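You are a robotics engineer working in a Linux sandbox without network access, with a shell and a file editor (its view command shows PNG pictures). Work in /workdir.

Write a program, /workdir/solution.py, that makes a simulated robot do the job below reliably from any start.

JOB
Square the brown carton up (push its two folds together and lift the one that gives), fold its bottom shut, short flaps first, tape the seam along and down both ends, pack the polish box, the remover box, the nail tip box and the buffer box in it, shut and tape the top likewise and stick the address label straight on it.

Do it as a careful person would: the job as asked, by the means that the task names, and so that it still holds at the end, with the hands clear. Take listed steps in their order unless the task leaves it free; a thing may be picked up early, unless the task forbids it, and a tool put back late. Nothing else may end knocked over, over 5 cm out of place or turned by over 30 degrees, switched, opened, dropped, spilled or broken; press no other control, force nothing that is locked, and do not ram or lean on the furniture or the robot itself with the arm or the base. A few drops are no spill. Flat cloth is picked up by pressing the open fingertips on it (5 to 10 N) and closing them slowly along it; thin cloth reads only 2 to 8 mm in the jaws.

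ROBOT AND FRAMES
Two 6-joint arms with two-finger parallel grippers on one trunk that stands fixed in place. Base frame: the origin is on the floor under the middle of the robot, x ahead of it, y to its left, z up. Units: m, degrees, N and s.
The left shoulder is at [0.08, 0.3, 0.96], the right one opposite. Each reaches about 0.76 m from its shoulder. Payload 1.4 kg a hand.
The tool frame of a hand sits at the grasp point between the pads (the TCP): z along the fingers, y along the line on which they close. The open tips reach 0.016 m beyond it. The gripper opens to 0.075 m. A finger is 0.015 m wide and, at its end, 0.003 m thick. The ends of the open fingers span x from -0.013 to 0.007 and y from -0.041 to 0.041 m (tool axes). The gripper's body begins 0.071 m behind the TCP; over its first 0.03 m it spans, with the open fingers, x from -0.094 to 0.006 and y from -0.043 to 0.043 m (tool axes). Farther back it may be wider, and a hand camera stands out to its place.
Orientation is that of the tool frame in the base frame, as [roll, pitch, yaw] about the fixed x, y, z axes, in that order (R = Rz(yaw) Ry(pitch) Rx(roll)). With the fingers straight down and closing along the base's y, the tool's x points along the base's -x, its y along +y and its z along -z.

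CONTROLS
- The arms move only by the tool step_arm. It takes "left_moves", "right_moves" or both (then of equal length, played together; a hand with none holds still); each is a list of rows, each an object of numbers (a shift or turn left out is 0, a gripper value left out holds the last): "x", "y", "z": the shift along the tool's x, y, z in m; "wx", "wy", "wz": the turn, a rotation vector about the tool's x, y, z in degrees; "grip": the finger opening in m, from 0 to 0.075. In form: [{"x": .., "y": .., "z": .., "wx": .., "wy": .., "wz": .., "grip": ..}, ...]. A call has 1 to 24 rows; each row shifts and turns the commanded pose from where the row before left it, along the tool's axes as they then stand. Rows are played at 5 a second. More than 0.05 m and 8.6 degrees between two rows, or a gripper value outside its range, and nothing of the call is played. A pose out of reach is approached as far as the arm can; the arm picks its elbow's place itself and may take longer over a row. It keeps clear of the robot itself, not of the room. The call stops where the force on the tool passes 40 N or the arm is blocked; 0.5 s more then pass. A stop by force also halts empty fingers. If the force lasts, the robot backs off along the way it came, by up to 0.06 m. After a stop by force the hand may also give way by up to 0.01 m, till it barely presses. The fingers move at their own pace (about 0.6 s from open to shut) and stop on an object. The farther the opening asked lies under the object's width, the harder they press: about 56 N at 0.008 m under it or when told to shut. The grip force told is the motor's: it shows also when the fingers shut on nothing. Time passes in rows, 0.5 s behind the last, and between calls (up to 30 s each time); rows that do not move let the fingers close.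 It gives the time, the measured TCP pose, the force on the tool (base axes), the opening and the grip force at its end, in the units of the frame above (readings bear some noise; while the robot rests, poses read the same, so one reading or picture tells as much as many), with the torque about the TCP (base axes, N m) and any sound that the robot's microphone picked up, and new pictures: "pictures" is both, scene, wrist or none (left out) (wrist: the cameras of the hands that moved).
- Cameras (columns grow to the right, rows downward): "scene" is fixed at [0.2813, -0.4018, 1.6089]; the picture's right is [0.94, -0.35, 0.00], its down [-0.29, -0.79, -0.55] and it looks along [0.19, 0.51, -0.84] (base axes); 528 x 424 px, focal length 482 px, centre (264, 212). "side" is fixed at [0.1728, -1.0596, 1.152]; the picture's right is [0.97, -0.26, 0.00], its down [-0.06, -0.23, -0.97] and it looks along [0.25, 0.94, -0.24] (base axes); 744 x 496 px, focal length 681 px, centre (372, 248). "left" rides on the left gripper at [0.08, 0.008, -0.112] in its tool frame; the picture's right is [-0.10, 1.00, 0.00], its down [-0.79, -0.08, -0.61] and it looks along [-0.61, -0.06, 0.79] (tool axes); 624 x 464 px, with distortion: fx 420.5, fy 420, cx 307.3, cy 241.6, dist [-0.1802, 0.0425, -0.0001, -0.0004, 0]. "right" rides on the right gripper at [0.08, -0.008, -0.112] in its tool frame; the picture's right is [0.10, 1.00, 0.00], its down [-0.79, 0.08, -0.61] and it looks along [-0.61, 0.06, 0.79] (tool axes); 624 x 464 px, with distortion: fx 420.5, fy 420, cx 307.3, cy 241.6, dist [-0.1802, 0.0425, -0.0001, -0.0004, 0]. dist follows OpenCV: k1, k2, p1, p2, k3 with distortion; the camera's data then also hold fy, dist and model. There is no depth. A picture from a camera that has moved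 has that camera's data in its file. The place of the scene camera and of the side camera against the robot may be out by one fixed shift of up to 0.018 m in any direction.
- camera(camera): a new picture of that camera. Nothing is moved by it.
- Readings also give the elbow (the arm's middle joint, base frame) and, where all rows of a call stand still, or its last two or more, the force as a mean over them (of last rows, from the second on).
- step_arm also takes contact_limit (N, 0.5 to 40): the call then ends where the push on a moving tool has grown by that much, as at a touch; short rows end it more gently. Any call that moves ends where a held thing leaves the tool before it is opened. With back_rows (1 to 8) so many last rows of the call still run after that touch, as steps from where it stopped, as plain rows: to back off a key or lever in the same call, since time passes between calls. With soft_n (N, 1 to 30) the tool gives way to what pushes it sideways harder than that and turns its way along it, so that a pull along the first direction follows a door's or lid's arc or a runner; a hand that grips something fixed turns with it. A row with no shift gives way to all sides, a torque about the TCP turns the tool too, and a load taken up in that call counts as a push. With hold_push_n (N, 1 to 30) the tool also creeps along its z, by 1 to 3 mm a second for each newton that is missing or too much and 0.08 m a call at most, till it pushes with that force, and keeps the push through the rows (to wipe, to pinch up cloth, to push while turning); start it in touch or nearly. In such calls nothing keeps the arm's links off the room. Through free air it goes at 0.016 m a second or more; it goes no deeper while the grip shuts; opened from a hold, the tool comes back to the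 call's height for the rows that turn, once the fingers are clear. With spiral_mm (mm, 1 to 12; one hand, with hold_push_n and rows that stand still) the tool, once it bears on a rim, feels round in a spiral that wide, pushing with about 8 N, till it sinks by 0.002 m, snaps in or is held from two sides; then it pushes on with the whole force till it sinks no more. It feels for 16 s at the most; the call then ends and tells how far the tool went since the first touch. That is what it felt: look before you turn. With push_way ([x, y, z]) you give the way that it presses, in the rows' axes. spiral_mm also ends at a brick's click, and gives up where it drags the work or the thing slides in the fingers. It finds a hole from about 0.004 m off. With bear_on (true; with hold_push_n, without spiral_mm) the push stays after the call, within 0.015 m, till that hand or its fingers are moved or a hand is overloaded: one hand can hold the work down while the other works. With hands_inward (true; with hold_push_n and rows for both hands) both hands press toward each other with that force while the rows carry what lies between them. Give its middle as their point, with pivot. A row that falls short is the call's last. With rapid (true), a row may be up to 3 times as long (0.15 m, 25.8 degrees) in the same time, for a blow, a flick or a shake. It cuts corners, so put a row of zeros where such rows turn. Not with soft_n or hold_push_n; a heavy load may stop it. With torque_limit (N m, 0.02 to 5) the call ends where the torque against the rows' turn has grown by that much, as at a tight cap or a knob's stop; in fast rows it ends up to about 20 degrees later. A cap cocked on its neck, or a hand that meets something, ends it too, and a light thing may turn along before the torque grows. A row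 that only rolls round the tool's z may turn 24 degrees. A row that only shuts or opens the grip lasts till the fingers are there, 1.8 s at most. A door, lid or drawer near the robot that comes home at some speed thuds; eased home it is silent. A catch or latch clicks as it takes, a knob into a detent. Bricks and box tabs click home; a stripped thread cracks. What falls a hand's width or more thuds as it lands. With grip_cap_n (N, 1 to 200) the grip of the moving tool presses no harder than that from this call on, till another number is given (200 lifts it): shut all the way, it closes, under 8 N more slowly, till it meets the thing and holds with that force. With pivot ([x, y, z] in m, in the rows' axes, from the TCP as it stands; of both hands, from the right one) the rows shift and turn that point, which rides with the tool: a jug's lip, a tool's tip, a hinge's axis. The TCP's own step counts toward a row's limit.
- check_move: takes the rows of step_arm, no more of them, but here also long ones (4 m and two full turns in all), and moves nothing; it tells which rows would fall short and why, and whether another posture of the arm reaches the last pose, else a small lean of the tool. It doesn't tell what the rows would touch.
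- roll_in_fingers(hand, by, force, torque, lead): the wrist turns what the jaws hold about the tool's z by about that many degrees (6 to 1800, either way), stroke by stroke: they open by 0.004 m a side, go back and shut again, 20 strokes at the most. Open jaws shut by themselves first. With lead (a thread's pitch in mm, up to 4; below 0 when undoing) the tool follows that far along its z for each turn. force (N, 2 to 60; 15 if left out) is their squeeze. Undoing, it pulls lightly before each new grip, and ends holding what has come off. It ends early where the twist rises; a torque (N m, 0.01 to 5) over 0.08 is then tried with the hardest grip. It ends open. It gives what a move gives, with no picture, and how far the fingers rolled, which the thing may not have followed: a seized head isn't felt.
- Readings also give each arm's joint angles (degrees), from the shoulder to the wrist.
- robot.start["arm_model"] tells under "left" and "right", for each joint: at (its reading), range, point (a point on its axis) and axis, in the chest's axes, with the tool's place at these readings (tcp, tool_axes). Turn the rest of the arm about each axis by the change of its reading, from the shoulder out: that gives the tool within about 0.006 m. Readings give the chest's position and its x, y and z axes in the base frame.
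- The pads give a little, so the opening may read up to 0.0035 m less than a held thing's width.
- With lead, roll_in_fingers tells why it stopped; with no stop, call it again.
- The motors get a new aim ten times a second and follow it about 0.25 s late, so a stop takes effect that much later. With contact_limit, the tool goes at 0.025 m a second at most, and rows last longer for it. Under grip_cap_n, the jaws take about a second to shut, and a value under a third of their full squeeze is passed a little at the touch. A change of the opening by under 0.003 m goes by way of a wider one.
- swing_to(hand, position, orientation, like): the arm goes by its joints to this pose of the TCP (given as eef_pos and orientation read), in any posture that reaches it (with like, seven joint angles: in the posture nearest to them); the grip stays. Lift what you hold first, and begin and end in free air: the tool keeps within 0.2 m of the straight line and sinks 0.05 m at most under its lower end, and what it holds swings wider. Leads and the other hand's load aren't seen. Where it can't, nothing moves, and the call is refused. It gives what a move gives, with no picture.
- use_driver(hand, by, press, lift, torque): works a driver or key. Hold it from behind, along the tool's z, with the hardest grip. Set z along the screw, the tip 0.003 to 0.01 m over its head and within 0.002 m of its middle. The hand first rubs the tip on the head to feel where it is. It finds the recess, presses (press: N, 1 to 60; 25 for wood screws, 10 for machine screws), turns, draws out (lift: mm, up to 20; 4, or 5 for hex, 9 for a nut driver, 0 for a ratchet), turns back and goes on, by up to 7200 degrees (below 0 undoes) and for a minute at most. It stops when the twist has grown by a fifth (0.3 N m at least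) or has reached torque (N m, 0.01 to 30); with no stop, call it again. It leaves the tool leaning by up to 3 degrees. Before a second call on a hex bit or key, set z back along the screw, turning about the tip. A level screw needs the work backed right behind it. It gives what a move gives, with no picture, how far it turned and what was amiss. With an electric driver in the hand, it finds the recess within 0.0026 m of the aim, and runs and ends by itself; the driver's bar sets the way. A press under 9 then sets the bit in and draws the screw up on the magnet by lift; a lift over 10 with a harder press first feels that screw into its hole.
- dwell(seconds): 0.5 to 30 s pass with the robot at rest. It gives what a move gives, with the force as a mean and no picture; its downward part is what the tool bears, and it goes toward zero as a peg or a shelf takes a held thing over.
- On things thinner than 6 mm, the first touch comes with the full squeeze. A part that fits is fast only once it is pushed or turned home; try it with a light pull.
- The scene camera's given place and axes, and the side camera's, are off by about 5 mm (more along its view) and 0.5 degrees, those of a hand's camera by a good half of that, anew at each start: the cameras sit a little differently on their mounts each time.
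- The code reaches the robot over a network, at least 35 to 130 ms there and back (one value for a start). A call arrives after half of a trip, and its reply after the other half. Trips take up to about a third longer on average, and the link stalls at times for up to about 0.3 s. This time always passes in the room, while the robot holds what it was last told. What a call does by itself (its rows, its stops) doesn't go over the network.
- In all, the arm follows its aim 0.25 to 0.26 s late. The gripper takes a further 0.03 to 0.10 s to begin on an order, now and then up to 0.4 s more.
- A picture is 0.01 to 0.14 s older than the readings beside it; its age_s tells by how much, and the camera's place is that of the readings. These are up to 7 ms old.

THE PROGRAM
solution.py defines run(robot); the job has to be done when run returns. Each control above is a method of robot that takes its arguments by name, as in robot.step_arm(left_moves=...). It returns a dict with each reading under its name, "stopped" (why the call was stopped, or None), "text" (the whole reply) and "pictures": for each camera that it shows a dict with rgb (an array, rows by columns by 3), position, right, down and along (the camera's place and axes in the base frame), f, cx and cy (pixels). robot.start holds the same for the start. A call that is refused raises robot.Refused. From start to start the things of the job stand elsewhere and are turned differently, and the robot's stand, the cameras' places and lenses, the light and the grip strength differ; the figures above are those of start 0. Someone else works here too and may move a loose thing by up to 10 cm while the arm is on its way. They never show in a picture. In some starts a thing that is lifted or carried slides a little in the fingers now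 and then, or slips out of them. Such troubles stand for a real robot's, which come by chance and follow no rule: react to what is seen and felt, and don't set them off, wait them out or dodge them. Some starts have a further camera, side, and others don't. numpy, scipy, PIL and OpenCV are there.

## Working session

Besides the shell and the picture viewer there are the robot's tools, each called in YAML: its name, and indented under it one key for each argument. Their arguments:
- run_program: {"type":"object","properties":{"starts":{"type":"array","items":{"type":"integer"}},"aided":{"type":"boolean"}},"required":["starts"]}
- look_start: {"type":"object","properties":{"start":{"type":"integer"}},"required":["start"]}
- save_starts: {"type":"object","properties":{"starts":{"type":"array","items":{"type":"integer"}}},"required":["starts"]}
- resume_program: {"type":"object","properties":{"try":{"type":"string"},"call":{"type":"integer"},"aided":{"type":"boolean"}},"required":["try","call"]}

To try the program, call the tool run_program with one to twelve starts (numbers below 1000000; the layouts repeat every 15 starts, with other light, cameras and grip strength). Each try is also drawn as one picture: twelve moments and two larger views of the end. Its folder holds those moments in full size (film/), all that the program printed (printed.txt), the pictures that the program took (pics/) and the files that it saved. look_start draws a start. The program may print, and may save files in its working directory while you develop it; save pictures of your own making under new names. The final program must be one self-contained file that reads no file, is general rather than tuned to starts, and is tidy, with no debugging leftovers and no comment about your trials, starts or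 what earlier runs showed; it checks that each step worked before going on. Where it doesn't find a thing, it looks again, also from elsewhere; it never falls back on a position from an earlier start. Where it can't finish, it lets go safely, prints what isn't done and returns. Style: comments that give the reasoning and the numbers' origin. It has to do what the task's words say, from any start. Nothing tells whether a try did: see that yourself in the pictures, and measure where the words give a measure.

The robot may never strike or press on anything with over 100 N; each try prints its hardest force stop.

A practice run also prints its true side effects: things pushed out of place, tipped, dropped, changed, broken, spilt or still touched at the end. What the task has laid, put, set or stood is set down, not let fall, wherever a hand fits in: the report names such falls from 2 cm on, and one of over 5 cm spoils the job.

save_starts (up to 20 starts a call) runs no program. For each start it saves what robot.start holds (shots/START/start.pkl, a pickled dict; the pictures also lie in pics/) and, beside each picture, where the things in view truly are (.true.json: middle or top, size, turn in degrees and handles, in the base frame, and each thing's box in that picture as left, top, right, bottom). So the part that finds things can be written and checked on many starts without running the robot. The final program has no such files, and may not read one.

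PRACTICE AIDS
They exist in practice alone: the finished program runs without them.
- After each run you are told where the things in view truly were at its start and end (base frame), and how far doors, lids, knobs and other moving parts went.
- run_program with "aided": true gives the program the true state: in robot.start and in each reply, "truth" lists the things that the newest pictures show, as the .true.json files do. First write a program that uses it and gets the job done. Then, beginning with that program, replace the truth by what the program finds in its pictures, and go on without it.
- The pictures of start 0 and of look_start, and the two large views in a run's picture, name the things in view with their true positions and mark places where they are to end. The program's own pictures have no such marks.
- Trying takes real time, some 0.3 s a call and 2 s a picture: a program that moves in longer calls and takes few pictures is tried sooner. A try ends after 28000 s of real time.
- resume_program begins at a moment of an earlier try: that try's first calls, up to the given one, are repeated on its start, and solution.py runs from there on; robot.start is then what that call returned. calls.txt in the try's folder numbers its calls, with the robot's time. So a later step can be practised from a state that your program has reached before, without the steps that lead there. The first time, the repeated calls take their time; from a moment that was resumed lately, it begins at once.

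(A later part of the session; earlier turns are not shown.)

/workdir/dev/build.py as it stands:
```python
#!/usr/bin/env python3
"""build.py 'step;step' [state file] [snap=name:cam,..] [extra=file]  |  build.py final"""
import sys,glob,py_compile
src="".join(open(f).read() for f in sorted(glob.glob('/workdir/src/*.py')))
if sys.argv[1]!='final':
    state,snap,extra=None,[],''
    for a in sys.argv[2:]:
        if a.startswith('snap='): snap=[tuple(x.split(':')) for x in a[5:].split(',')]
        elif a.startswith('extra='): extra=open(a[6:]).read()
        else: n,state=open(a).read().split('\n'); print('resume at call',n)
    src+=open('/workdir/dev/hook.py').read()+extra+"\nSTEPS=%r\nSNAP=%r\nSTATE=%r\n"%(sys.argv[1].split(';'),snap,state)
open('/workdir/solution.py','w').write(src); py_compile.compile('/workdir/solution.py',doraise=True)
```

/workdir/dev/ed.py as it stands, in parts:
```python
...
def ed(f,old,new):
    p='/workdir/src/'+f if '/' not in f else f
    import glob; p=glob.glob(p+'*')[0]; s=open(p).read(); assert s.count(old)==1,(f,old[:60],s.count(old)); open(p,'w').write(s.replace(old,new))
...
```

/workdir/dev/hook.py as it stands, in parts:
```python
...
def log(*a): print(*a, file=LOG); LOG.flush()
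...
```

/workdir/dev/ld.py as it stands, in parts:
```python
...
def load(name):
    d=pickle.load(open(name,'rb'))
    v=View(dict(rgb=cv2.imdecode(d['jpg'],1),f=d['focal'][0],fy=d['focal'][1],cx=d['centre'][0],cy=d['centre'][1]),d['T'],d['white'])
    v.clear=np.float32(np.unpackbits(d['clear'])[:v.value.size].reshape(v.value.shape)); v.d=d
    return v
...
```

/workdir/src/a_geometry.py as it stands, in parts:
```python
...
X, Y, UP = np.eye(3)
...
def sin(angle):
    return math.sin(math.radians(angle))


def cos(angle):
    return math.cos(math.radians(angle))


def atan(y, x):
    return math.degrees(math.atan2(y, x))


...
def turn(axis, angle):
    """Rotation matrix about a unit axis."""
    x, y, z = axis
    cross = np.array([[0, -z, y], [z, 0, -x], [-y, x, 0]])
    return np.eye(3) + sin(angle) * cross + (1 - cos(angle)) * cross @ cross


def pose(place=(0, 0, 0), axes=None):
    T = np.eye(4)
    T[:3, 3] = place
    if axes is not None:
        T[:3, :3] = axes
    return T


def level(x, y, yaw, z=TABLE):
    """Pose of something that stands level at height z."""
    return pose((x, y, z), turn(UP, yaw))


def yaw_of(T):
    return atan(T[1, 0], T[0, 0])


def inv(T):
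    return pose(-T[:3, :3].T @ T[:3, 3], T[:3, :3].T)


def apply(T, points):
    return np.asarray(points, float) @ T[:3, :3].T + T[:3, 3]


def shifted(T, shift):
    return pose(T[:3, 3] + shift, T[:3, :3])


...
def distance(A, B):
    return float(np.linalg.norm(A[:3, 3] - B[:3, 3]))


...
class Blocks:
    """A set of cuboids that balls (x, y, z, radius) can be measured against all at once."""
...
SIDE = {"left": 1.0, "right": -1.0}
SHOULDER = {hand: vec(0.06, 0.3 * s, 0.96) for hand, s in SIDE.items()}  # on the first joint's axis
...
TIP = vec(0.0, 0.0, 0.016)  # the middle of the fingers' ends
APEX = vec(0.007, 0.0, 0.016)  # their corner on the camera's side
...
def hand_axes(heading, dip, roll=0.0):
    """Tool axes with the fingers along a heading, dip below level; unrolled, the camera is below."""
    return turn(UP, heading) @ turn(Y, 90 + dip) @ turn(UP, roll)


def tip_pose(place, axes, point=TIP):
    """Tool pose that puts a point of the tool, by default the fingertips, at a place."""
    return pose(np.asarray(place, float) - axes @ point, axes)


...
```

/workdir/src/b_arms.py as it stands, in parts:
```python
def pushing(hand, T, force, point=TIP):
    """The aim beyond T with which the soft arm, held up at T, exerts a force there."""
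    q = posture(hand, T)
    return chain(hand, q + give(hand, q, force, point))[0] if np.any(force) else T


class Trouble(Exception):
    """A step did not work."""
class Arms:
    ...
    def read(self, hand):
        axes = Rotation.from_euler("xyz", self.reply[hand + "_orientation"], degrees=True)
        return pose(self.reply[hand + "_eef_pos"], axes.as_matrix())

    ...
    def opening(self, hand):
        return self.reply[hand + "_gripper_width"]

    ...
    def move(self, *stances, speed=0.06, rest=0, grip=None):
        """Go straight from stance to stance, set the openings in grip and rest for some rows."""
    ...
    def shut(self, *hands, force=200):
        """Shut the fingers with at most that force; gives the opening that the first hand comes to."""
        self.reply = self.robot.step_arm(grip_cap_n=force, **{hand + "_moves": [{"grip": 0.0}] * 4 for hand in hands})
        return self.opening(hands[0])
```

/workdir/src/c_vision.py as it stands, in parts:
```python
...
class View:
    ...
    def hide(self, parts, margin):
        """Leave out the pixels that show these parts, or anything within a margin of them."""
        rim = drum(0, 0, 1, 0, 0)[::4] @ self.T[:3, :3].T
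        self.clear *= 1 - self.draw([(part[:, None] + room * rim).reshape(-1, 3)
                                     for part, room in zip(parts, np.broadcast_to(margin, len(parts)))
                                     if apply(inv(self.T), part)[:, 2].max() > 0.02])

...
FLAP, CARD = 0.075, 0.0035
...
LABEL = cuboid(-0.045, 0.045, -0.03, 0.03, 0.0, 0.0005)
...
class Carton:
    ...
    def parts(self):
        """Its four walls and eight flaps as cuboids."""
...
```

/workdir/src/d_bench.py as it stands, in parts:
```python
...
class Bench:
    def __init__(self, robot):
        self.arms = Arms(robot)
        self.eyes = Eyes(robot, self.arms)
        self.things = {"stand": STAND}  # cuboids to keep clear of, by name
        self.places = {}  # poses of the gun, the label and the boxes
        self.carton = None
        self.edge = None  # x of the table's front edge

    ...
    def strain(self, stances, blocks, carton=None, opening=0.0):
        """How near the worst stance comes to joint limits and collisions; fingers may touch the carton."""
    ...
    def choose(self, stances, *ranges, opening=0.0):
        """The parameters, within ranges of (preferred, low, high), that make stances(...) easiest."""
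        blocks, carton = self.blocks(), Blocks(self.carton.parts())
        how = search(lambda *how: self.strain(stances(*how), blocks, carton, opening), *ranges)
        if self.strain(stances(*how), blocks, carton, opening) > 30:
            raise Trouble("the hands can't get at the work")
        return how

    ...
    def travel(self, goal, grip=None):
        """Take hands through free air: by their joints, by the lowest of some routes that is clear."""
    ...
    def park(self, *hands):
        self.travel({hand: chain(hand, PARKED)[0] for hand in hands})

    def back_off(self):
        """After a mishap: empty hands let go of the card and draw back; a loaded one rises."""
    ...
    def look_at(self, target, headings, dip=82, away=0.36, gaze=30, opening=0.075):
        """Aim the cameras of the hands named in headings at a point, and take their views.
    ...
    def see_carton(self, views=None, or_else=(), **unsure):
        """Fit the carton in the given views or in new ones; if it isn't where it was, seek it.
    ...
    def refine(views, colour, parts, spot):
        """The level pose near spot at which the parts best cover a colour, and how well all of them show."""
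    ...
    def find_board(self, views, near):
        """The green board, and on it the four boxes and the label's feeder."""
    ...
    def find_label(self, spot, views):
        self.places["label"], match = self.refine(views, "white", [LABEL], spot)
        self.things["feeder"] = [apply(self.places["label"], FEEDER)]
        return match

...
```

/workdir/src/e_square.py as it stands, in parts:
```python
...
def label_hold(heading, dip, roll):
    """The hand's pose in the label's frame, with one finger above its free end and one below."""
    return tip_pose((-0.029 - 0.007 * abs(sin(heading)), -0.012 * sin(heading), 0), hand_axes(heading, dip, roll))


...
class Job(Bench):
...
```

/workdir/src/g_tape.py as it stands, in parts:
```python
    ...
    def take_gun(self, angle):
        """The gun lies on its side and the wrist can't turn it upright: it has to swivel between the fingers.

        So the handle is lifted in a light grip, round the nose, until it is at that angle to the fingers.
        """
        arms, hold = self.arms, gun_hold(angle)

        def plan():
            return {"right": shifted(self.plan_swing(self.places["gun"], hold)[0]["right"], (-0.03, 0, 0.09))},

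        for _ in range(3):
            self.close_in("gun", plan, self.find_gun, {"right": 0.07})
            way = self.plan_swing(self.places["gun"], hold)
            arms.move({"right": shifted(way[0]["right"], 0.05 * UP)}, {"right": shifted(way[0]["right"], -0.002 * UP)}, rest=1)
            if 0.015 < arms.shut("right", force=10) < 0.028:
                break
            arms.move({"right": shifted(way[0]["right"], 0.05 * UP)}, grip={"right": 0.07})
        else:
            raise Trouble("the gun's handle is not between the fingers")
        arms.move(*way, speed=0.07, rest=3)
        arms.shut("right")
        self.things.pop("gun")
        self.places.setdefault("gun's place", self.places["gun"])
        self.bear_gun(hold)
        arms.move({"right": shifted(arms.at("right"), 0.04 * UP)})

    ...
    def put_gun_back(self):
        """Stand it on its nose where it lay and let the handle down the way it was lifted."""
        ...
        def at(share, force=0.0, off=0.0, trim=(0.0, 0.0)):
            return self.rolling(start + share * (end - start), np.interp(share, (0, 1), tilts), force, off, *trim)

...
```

```bash
cd /workdir && cat src/h_pack.py src/i_label.py; cat dev/ed.py dev/e17.py
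```

```text
    # ----- packing

    def pick(self, hand, name, behind, dips, leans):
        """Take a box across its width, so far behind its middle; gives the hand's pose in the box's frame."""
        arms, width = self.arms, BOXES[name][1][1]

        def gripping(end, dip, lean):
            hold = box_hold(name, behind, dip)
            return self.places[name] @ level(0, 0, end, 0) @ tip_pose(apply(hold, TIP), turn(X, lean) @ hold[:3, :3])

        def plan():
            blocks = Blocks(sum((parts for thing, parts in self.things.items() if thing not in (name, "green board")),
                                self.carton.parts()))

            def way(*how):
                T = gripping(*how)
                return [{hand: shifted(T @ pose(-0.03 * UP), 0.04 * UP)}, {hand: T}]

            how = min((search(lambda *how: self.strain(way(*how), blocks, None, 0.075), (end, end, end), dips, leans)
                       for end in (0, 180)), key=lambda how: self.strain(way(*how), blocks, None, 0.075) + abs(how[2]) / 20)
            return way(*how)[0], *how

        how = self.close_in(name, plan, lambda *where: self.find_box(name, *where, hand), {hand: 0.075})
        T = gripping(*how)
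        arms.move({hand: shifted(T, 0.03 * UP)}, {hand: T}, rest=1)
        if abs(arms.shut(hand, force=22) - width) > 0.008:
            arms.move(grip={hand: 0.075}, rest=3)
            raise Trouble(f"the {name} is not between the fingers")
        hold = box_hold(name, behind, how[1])
        arms.load[hand] = apply(inv(hold), box_shape(name)), 0.6, inv(hold)[:3, 3]
        del self.things[name]
        arms.move({hand: shifted(T, 0.05 * UP)}, speed=0.1)
        return hold

    def set_down(self, hand, name, hold, way):
        """Bring the held box along a way of its poses, and let go of it at the last."""
        arms, width = self.arms, BOXES[name][1][1]
        stances = [{hand: box @ hold} for box in way]
        self.travel(stances[0])
        if arms.opening(hand) < 0.01:
            del arms.load[hand]
            raise Trouble(f"the {name} slipped out of the fingers")
        arms.move(*stances[1:], speed=0.05, rest=2)
        del arms.load[hand]
        arms.move(grip={hand: width + 0.014}, rest=3)
        arms.move(*stances[-2::-1], speed=0.08)
        self.places[name] = way[-1]
        self.things[name] = [apply(way[-1], box_shape(name))]

    def hand_over(self, name):
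        """The left hand sets a box down beside the carton, where the right one can take it from above."""
        hold = self.pick("left", name, 0.0, (70, 35, 95), (0, -20, 20))
        blocks = Blocks(sum(self.things.values(), self.carton.parts()))
        height = BOXES[name][1][2]

        def cost(*place):
            box = level(*place, TABLE + height / 2)
            corners = apply(box, box_shape(name))
            return (lack(corners[:, 0].min() - self.edge, 0.03) + lack(blocks.gap(balls_of(corners)), 0.025)
                    + sum(self.strain([{hand: shifted(box @ T, lift * UP)} for lift in (0, 0.07)], blocks, None, 0.075)
                          for hand, T in (("left", hold), ("right", box_hold(name, 0.022, 95)))))

        x, y, _ = apply(self.carton.spot, (0, END + 0.09, 0))
        box = level(*search(cost, (x, x - 0.12, x + 0.1), (y, y - 0.05, y + 0.08), (-10, -60, 40)), TABLE + height / 2)
        self.set_down("left", name, hold, [shifted(box, 0.05 * UP), box])
        self.park("left")

    def move_to_pack(self):
        """Set the carton before the right arm, which has to reach into it from straight above."""
        blocks, (x, y, _) = self.blocks(), self.work_spot()

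        def cost(*place):
            carton = self.carton.at(level(*place))
            stances = [{"right": box @ box_hold(name, 0.022, 95)} for name in list(BOXES)[:2] for box in way_in(carton, name)[::3]]
            return self.crowding(carton) + self.strain(stances + [by_short_flaps(carton, 50)], blocks)

        x = max(self.edge + 0.115, 0.35)
        self.carry_by_short_flaps(level(*search(cost, (x, x - 0.03, x + 0.06), (min(y - 0.14, -0.2), y - 0.25, y), (0, -15, 15))))
        self.arms.move(grip=both(0.03), rest=2)
        self.arms.move({hand: shifted(self.arms.at(hand), 0.05 * UP) for hand in SIDE})
        self.see_carton(flaps=6)

    def is_inside(self, name):
        """Look into the carton for a box, leaving out what the walls and flaps hide."""
        box = way_in(self.carton, name)[-1]
        views = self.look_at(box[:3, 3], {"right": yaw_of(self.carton.spot)}, 108, 0.36, 28) + self.eyes.views("scene")
        self.fit_carton(views, flaps=4, shift=0.01)
        for view in views:
            for side in range(4):
                if apply(inv(self.carton.wall(side)[0]), view.T[:3, 3])[0] > 0:
                    view.hide(self.carton.parts()[3 * side:3 * side + 2], 0.004)
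        found, match = self.refine(views, BOXES[name][0], [box_shape(name)], box)
        if match < 0.3 or distance(found, box) > 0.07:
            return False
        self.places[name] = found
        return True

    def pack(self):
        self.move_to_pack()
        for name in BOXES:
            for _ in range(4):
                try:
                    if np.linalg.norm((self.places[name][:3, 3] - SHOULDER["right"])[:2]) > 0.44:
                        self.park("right")
                        self.hand_over(name)
                    hold = self.pick("right", name, 0.022, (95, 95, 95), (0, 0, 0))
                    self.set_down("right", name, hold, way_in(self.carton, name))
                    del self.things[name]
                except Trouble:
                    self.back_off()
                if self.is_inside(name):
                    break
                self.find_box(name, self.places[name][:3, 3], 0.4, self.eyes.views(*self.eyes.fixed))
            else:
                raise Trouble(f"the {name} is not in the carton")

    # ----- labelling

    def offering(self, heading, roll, yaw, x, dip, off=0.0):
        """The label's place on the carton, lengthwise, and the left hand with the label's far edge down on it.

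        The place is so near an edge that the thick part of the lower finger stays beside the carton.
        """
        place = self.carton.rim @ level(x, -0.044 * sin(yaw) * cos(heading), yaw, CARD)
        tilt = turn(turn(UP, heading) @ Y, dip)
        held = pose((0, 0, off - (LABEL @ tilt.T)[:, 2].min()), tilt)
        return place, {"left": place @ held @ label_hold(heading, 0, roll)}

    def plan_offering(self, heading, roll):
        """The least cost of offering a label that is held so, and the further arguments of offering for it."""
        blocks, carton, plans = self.blocks(), Blocks(self.carton.parts()), []
        for yaw in (-90, 90):
            how = yaw, math.copysign(0.034, -0.2 - cos(yaw + heading)), 7 + 4 * abs(sin(heading))
            plans.append((self.strain([self.offering(heading, roll, *how)[1]], blocks, carton, 0.01), how))
        return min(plans)

    def take_label(self):
        """Pinch the end that sticks out of the feeder, from its front or its side, and draw the label off."""
        arms = self.arms

        def way(heading, dip, roll):
            return [{"left": self.places["label"] @ pose(shift) @ label_hold(heading, dip, roll)}
                    for shift in (-0.03 * turn(UP, heading) @ X - 0.01 * X, (0, 0, 0), (-0.04, 0, 0.03))]

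        def plan():
            blocks = Blocks(sum((parts for name, parts in self.things.items() if name != "feeder"), self.carton.parts()))
            feeder, plans = Blocks(self.things["feeder"]), []
            for roll in (90, -90):  # the fingers' sloping edges must not point into the feeder
                for heading in np.linspace(roll / 2, -roll, 19):
                    later = self.plan_offering(heading, roll)[0] + (heading / 150) ** 2
                    plans += [(later + self.strain(way(heading, dip, roll), blocks, feeder, 0.03) + (dip / 30) ** 2,
                               (heading, dip, roll)) for dip in range(0, 31, 5)]
            return min(plans)[1]

        for _ in range(4):
            self.see_label()
            heading, _, roll = how = plan()
            self.travel(way(*how)[0], {"left": 0.03})
            found, match = self.refine(self.eyes.views("scene"), "white", [LABEL], self.places["label"])
            if match < 0.4 or distance(found, self.places["label"]) < 0.02:
                break
        arms.move(way(*how)[1], speed=0.04, rest=1)
        arms.shut("left")
        arms.move(way(*how)[2], speed=0.03)
        return heading, roll

    def see_label(self):
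        label = self.places["label"]
        bearing = atan(*(label[:3, 3] - SHOULDER["left"])[1::-1])
        views = [self.look_at(label[:3, 3], {"left": bearing + aside}, 90, 0.28)[0] for aside in (-30, 30)]
        if self.find_label(label, views) < 0.5:
            self.find_board(self.eyes.views("scene"), label[:3, 3])

    def label_on_carton(self, place):
        """The label's pose near its place on the carton, as seen together with the carton; None if it isn't there."""
        views = self.look_at(place[:3, 3], {"right": yaw_of(self.carton.spot) + 50}, 105, 0.3, 26)
        on_rim = inv(self.carton.rim) @ place
        found, match = self.refine(views, "white", [LABEL], place)
        views[0].hide([apply(found, LABEL)], 0.004)
        self.see_carton(views, shift=0.01)
        return inv(self.carton.rim @ on_rim) @ found if match > 0.4 else None

    def stick_label(self):
        arms = self.arms

        def dabbing(x, y, heading, dip, force=0.0, off=0.0):
            """The right hand's fingers, a little apart so that the label can't swivel, on a point of it."""
            T = tip_pose(apply(place, (x, y, off)), self.carton.rim[:3, :3] @ hand_axes(heading, dip), APEX)
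            return {"right": pushing("right", T, -force * UP, APEX)}

        self.park("right")
        heading, roll = self.take_label()
        how = heading, roll, *self.plan_offering(heading, roll)[1]
        error = pose()

        def offered(off):
            place, stance = self.offering(*how, off)
            return {"left": place @ inv(error) @ inv(place) @ stance["left"]}

        arms.load["left"] = apply(inv(label_hold(heading, 0, roll)), LABEL), 0.0, TIP
        self.travel(offered(0.04))
        for _ in range(4):
            arms.move(offered(0.008), speed=0.04, rest=2)
            off = self.label_on_carton(shifted(self.offering(*how)[0], 0.0135 * UP))
            if off is None:
                raise Trouble("the label is not in the fingers")
            log("   label off", off[:3, 3], yaw_of(off))
            error = error @ off
            if abs(yaw_of(off)) < 1 and distance(off, pose()) < 0.005:
                break
        place, point = self.offering(*how)[0], (0.024 * cos(heading) + 0.008, 0.016 * sin(heading))
        right = self.choose(lambda *right: [offered(0) | dabbing(*point, *right)], (80, 50, 100), (50, 35, 70), opening=0.02)
        self.travel(dabbing(*point, *right, off=0.035), {"right": 0.02})
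        arms.move(offered(0.0), speed=0.02, rest=2)
        arms.move(dabbing(*point, *right, off=0.002), dabbing(*point, *right, 2), speed=0.03, rest=1)
        arms.move(grip={"left": 0.006}, rest=3)
        arms.move(dabbing(*point, *right, 5), rest=1)
        arms.move({"left": offered(0.0)["left"] @ pose(-0.04 * UP)}, speed=0.02)
        del arms.load["left"]
        self.park("left")
        for x, y in ((0, 0), (-0.032, -0.008), (-0.032, 0.008), (0.032, 0.008), (0.032, -0.008)):
            arms.move({"right": shifted(arms.at("right"), 0.012 * UP)}, dabbing(x, y, *right, off=0.012),
                      dabbing(x, y, *right), dabbing(x, y, *right, 10), speed=0.04, rest=2)
        arms.move({"right": shifted(arms.at("right"), 0.04 * UP)})
        off = self.label_on_carton(place)
        log("   label off", off[:3, 3], yaw_of(off))
"""ed(file, old, new): exact single replacement; cut(file, a, b, new): replace from a up to (not including) b"""
def ed(f,old,new):
    p='/workdir/src/'+f if '/' not in f else f
    import glob; p=glob.glob(p+'*')[0]; s=open(p).read(); assert s.count(old)==1,(f,old[:60],s.count(old)); open(p,'w').write(s.replace(old,new))
def cut(f,a,b,new):
    p='/workdir/src/'+f if '/' not in f else f
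    import glob; p=glob.glob(p+'*')[0]; s=open(p).read(); assert s.count(a)==1,(f,a[:60],s.count(a)); i=s.index(a); j=s.index(b,i+1) if b else len(s); open(p,'w').write(s[:i]+new+s[j:])
_sa = Spy.step_arm
def _sa2(s, **k):
    r = _sa(s, **k); t = s.truth.get("address label", {})
    log("     label", t.get("centre"), t.get("yaw"), t.get("size"), "" if t.get("n", 0) >= s.moved else "stale")
    return r
Spy.step_arm = _sa2
```

```bash
cd /workdir; ls runs | tail -30
```

```text
043_start4
044_start4
045_start1
045_start4
045_start6
046_start4
047_start4
048_start1
048_start3
048_start4
049_start3
050_start1
050_start3
050_start4
051_start1
051_start3
052_start0
052_start3
053_start0
054_start0
055_start0
056_start0
057_start0
058_start0
059_start0
060_start0
061_start0
062_start0
063_start0
064_start0
```

```bash
cd /workdir && cat > src/i_label.py <<'EOF'

    # ----- labelling

    def offering(self, heading, roll, yaw, x, dip, off=0.0):
        """The label's place on the carton, lengthwise, and the left hand with the label's far edge down on it.

        The place is so near an edge that the thick part of the lower finger stays beside the carton.
        """
        place = self.carton.rim @ level(x, -0.044 * sin(yaw) * cos(heading), yaw, CARD)
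        tilt = turn(turn(UP, heading) @ Y, dip)
        held = pose((0, 0, off - (LABEL @ tilt.T)[:, 2].min()), tilt)
        return place, {"left": place @ held @ label_hold(heading, 0, roll)}

    def plan_offering(self, heading, roll):
        """The least cost of offering a label that is held so, and the further arguments of offering for it."""
        blocks, carton, plans = self.blocks(), Blocks(self.carton.parts()), []
        for yaw in (-90, 90):
            how = yaw, math.copysign(0.034, -0.2 - cos(yaw + heading)), 7 + 4 * abs(sin(heading))
            plans.append((self.strain([self.offering(heading, roll, *how)[1]], blocks, carton, 0.01), how))
        return min(plans)

    def see_label(self):
        """The label on its feeder; if it isn't where it was, the board is sought anew."""
        for _ in range(3):
            label = self.places["label"]
            bearing = atan(*(label[:3, 3] - SHOULDER["left"])[1::-1])
            views = [self.look_at(label[:3, 3], {"left": bearing + aside}, 90, 0.28)[0] for aside in (-30, 30)]
            if self.find_label(label, views) > 0.5:
                return
            self.find_board(self.eyes.views("scene"), label[:3, 3])
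        raise Trouble("the label was not found")

    def take_label(self):
        """Pinch the end that sticks out of the feeder, from its front or its side, and draw the label off."""
        arms = self.arms

        def way(heading, dip, roll):
            return [{"left": self.places["label"] @ pose(shift) @ label_hold(heading, dip, roll)}
                    for shift in (-0.03 * turn(UP, heading) @ X - 0.01 * X, (0, 0, 0), (-0.04, 0, 0.03))]

        def plan():
            blocks = Blocks(sum((parts for name, parts in self.things.items() if name != "feeder"), self.carton.parts()))
            feeder, plans = Blocks(self.things["feeder"]), []
            for roll in (90, -90):  # the fingers' sloping edges must not point into the feeder
                for heading in np.linspace(roll / 2, -roll, 19):
                    later = self.plan_offering(heading, roll)[0] + (heading / 150) ** 2
                    plans += [(later + self.strain(way(heading, dip, roll), blocks, feeder, 0.03) + (dip / 30) ** 2,
                               (heading, dip, roll)) for dip in range(0, 31, 5)]
            return min(plans)[1]

        for _ in range(4):
            self.see_label()
            heading, _, roll = how = plan()
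            self.travel(way(*how)[0], {"left": 0.03})
            found, match = self.refine(self.eyes.views("scene"), "white", [LABEL], self.places["label"])
            if match < 0.4 or distance(found, self.places["label"]) < 0.02:
                break
        arms.move(way(*how)[1], speed=0.04, rest=1)
        arms.shut("left")
        arms.move(way(*how)[2], speed=0.03)
        arms.load["left"] = apply(inv(label_hold(heading, 0, roll)), LABEL), 0.0, TIP
        return heading, roll

    def label_off(self, place, corners=LABEL):
        """The label's pose in the frame of its place, as seen together with the carton; None if it isn't there."""
        views = self.look_at(place[:3, 3], {"right": yaw_of(self.carton.spot) + 50}, 105, 0.3, 26)
        on_rim = inv(self.carton.rim) @ place
        found, match = self.refine(views, "white", [corners], place)
        views[0].hide([apply(found, corners)], 0.004)
        self.see_carton(views, shift=0.01)
        log("   label off", (inv(self.carton.rim @ on_rim) @ found)[:3, 3], yaw_of(inv(self.carton.rim @ on_rim) @ found))
        return inv(self.carton.rim @ on_rim) @ found if match > 0.4 else None

    def line_up(self, how):
        """Hold the label just over its place and correct the hand until the label is seen to lie straight.

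        Gives the stance that lays its far edge down, or None if the fingers are empty.
        """
        error = pose()

        def offered(off):
            place, stance = self.offering(*how, off)
            return {"left": place @ inv(error) @ inv(place) @ stance["left"]}

        self.travel(offered(0.04))
        for _ in range(5):
            self.arms.move(offered(0.008), speed=0.04, rest=2)
            place, stance = self.offering(*how, 0.008)
            off = self.label_off(place, apply(inv(place) @ stance["left"], self.arms.load["left"][0]))
            if off is None:
                return None
            if distance(place, self.offering(*how)[0]) < 0.005:  # else it is the carton that has moved
                error = error @ off
                if abs(yaw_of(off)) < 1 and distance(off, pose()) < 0.005:
                    break
        return offered(0.0)

    def stick_label(self):
        """The right hand pins the label down while the left one draws out from under it, then presses it on."""
        arms = self.arms

        def dabbing(x, y, heading, dip, force=0.0, off=0.0):
            """The right hand's fingers, a little apart so that the label can't swivel, on a point of it."""
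            T = tip_pose(apply(place, (x, y, off)), self.carton.rim[:3, :3] @ hand_axes(heading, dip), APEX)
            return {"right": pushing("right", T, -force * UP, APEX)}

        for _ in range(3):
            self.park("right")
            heading, roll = self.take_label()
            how = heading, roll, *self.plan_offering(heading, roll)[1]
            down = self.line_up(how)
            if down:
                break
            del arms.load["left"]
        else:
            raise Trouble("the label is not in the fingers")
        place, point = self.offering(*how)[0], (0.024 * cos(heading) + 0.008, 0.016 * sin(heading))
        right = self.choose(lambda *right: [down | dabbing(*point, *right)], (80, 50, 100), (50, 35, 70), opening=0.02)
        self.travel(dabbing(*point, *right, off=0.035), {"right": 0.02})
        arms.move(down, speed=0.02, rest=2)
        arms.move(dabbing(*point, *right, off=0.002), dabbing(*point, *right, 2), speed=0.03, rest=1)
        arms.move(grip={"left": 0.006}, rest=3)
        arms.move(dabbing(*point, *right, 5), rest=1)
        arms.move({"left": down["left"] @ pose(-0.04 * UP)}, speed=0.02)
        del arms.load["left"]
        self.park("left")
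        for x, y in ((0, 0), (-0.032, -0.008), (-0.032, 0.008), (0.032, 0.008), (0.032, -0.008)):
            arms.move({"right": shifted(arms.at("right"), 0.012 * UP)}, dabbing(x, y, *right, off=0.012),
                      dabbing(x, y, *right), dabbing(x, y, *right, 10), speed=0.04, rest=2)
        arms.move({"right": shifted(arms.at("right"), 0.04 * UP)})
        off = self.label_off(place)
        if off is None or abs(yaw_of(off)) > 5:
            raise Trouble("the label is not seen straight on the carton")
EOF
cat > src/z_run.py <<'EOF'

    # ----- ending

    def clear_hands(self):
        """Put down whatever is still held, and take both hands away from the work."""
        if "gun's place" in self.places and "gun" not in self.things:
            self.put_gun_back()
        for hand in list(self.arms.load):
            self.lower_load(hand)
        self.park(*SIDE)

    def lower_load(self, hand):
        """Set a box or the label down where it was taken from."""
        T = self.taken_from[hand]
        self.travel({hand: shifted(T, 0.05 * UP)})
        self.arms.move({hand: T}, rest=2)
        del self.arms.load[hand]
        self.arms.move(grip={hand: min(self.arms.opening(hand) + 0.015, 0.075)}, rest=3)
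        self.arms.move({hand: T @ pose(-0.05 * UP)})


def run(robot):
    job = Job(robot)
    steps = [("find the things", job.survey),
             ("square the carton up", job.square_up),
             ("turn it bottom up", job.stand_bottom_up),
             ("fold the bottom shut", job.shut_flaps),
             ("tape the bottom", job.tape_seam),
             ("turn it upright", job.stand_upright),
             ("pack the four boxes", job.pack),
             ("fold the top shut", job.shut_flaps),
             ("tape the top", job.tape_seam),
             ("stick the label on", job.stick_label)]
    try:
        try:
            while steps:
                steps[0][1]()
                del steps[0]
        except (Trouble, robot.Refused) as trouble:
            print(f"Stopped, as {trouble}. Not done: {', '.join(what for what, _ in steps)}.")
            job.back_off()
        job.clear_hands()
    except (Trouble, robot.Refused) as trouble:
        print(f"The hands could not be cleared, as {trouble}.")
EOF
python3 - <<'EOF'
exec(open('/workdir/dev/ed.py').read())
ed('d_','''        self.carton = None
''','''        self.taken_from = {}  # by hand: its pose when it took the box or the label that it holds
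        self.hold = None  # the right hand's pose in the gun's frame
        self.carton = None
''')
ed('h_','''        del self.things[name]
        arms.move({hand: shifted(T, 0.05 * UP)}, speed=0.1)''','''        self.taken_from[hand] = T
        del self.things[name]
        arms.move({hand: shifted(T, 0.05 * UP)}, speed=0.1)''')
ed('i_','''        return heading, roll

    def label_off''','''        self.taken_from |= way(*how)[1]
        return heading, roll

    def label_off''')
EOF
dev/build.py 'survey;square_up;stand_bottom_up;shut_flaps;tape_seam;stand_upright;pack;job.shut_flaps( );job.tape_seam( );stick_label;clear_hands'; sed -i 's/re.sub(r"\\W", "", step)/re.sub(r"\\W", "", step)/' dev/hook.py
```

```text
(no output)
```

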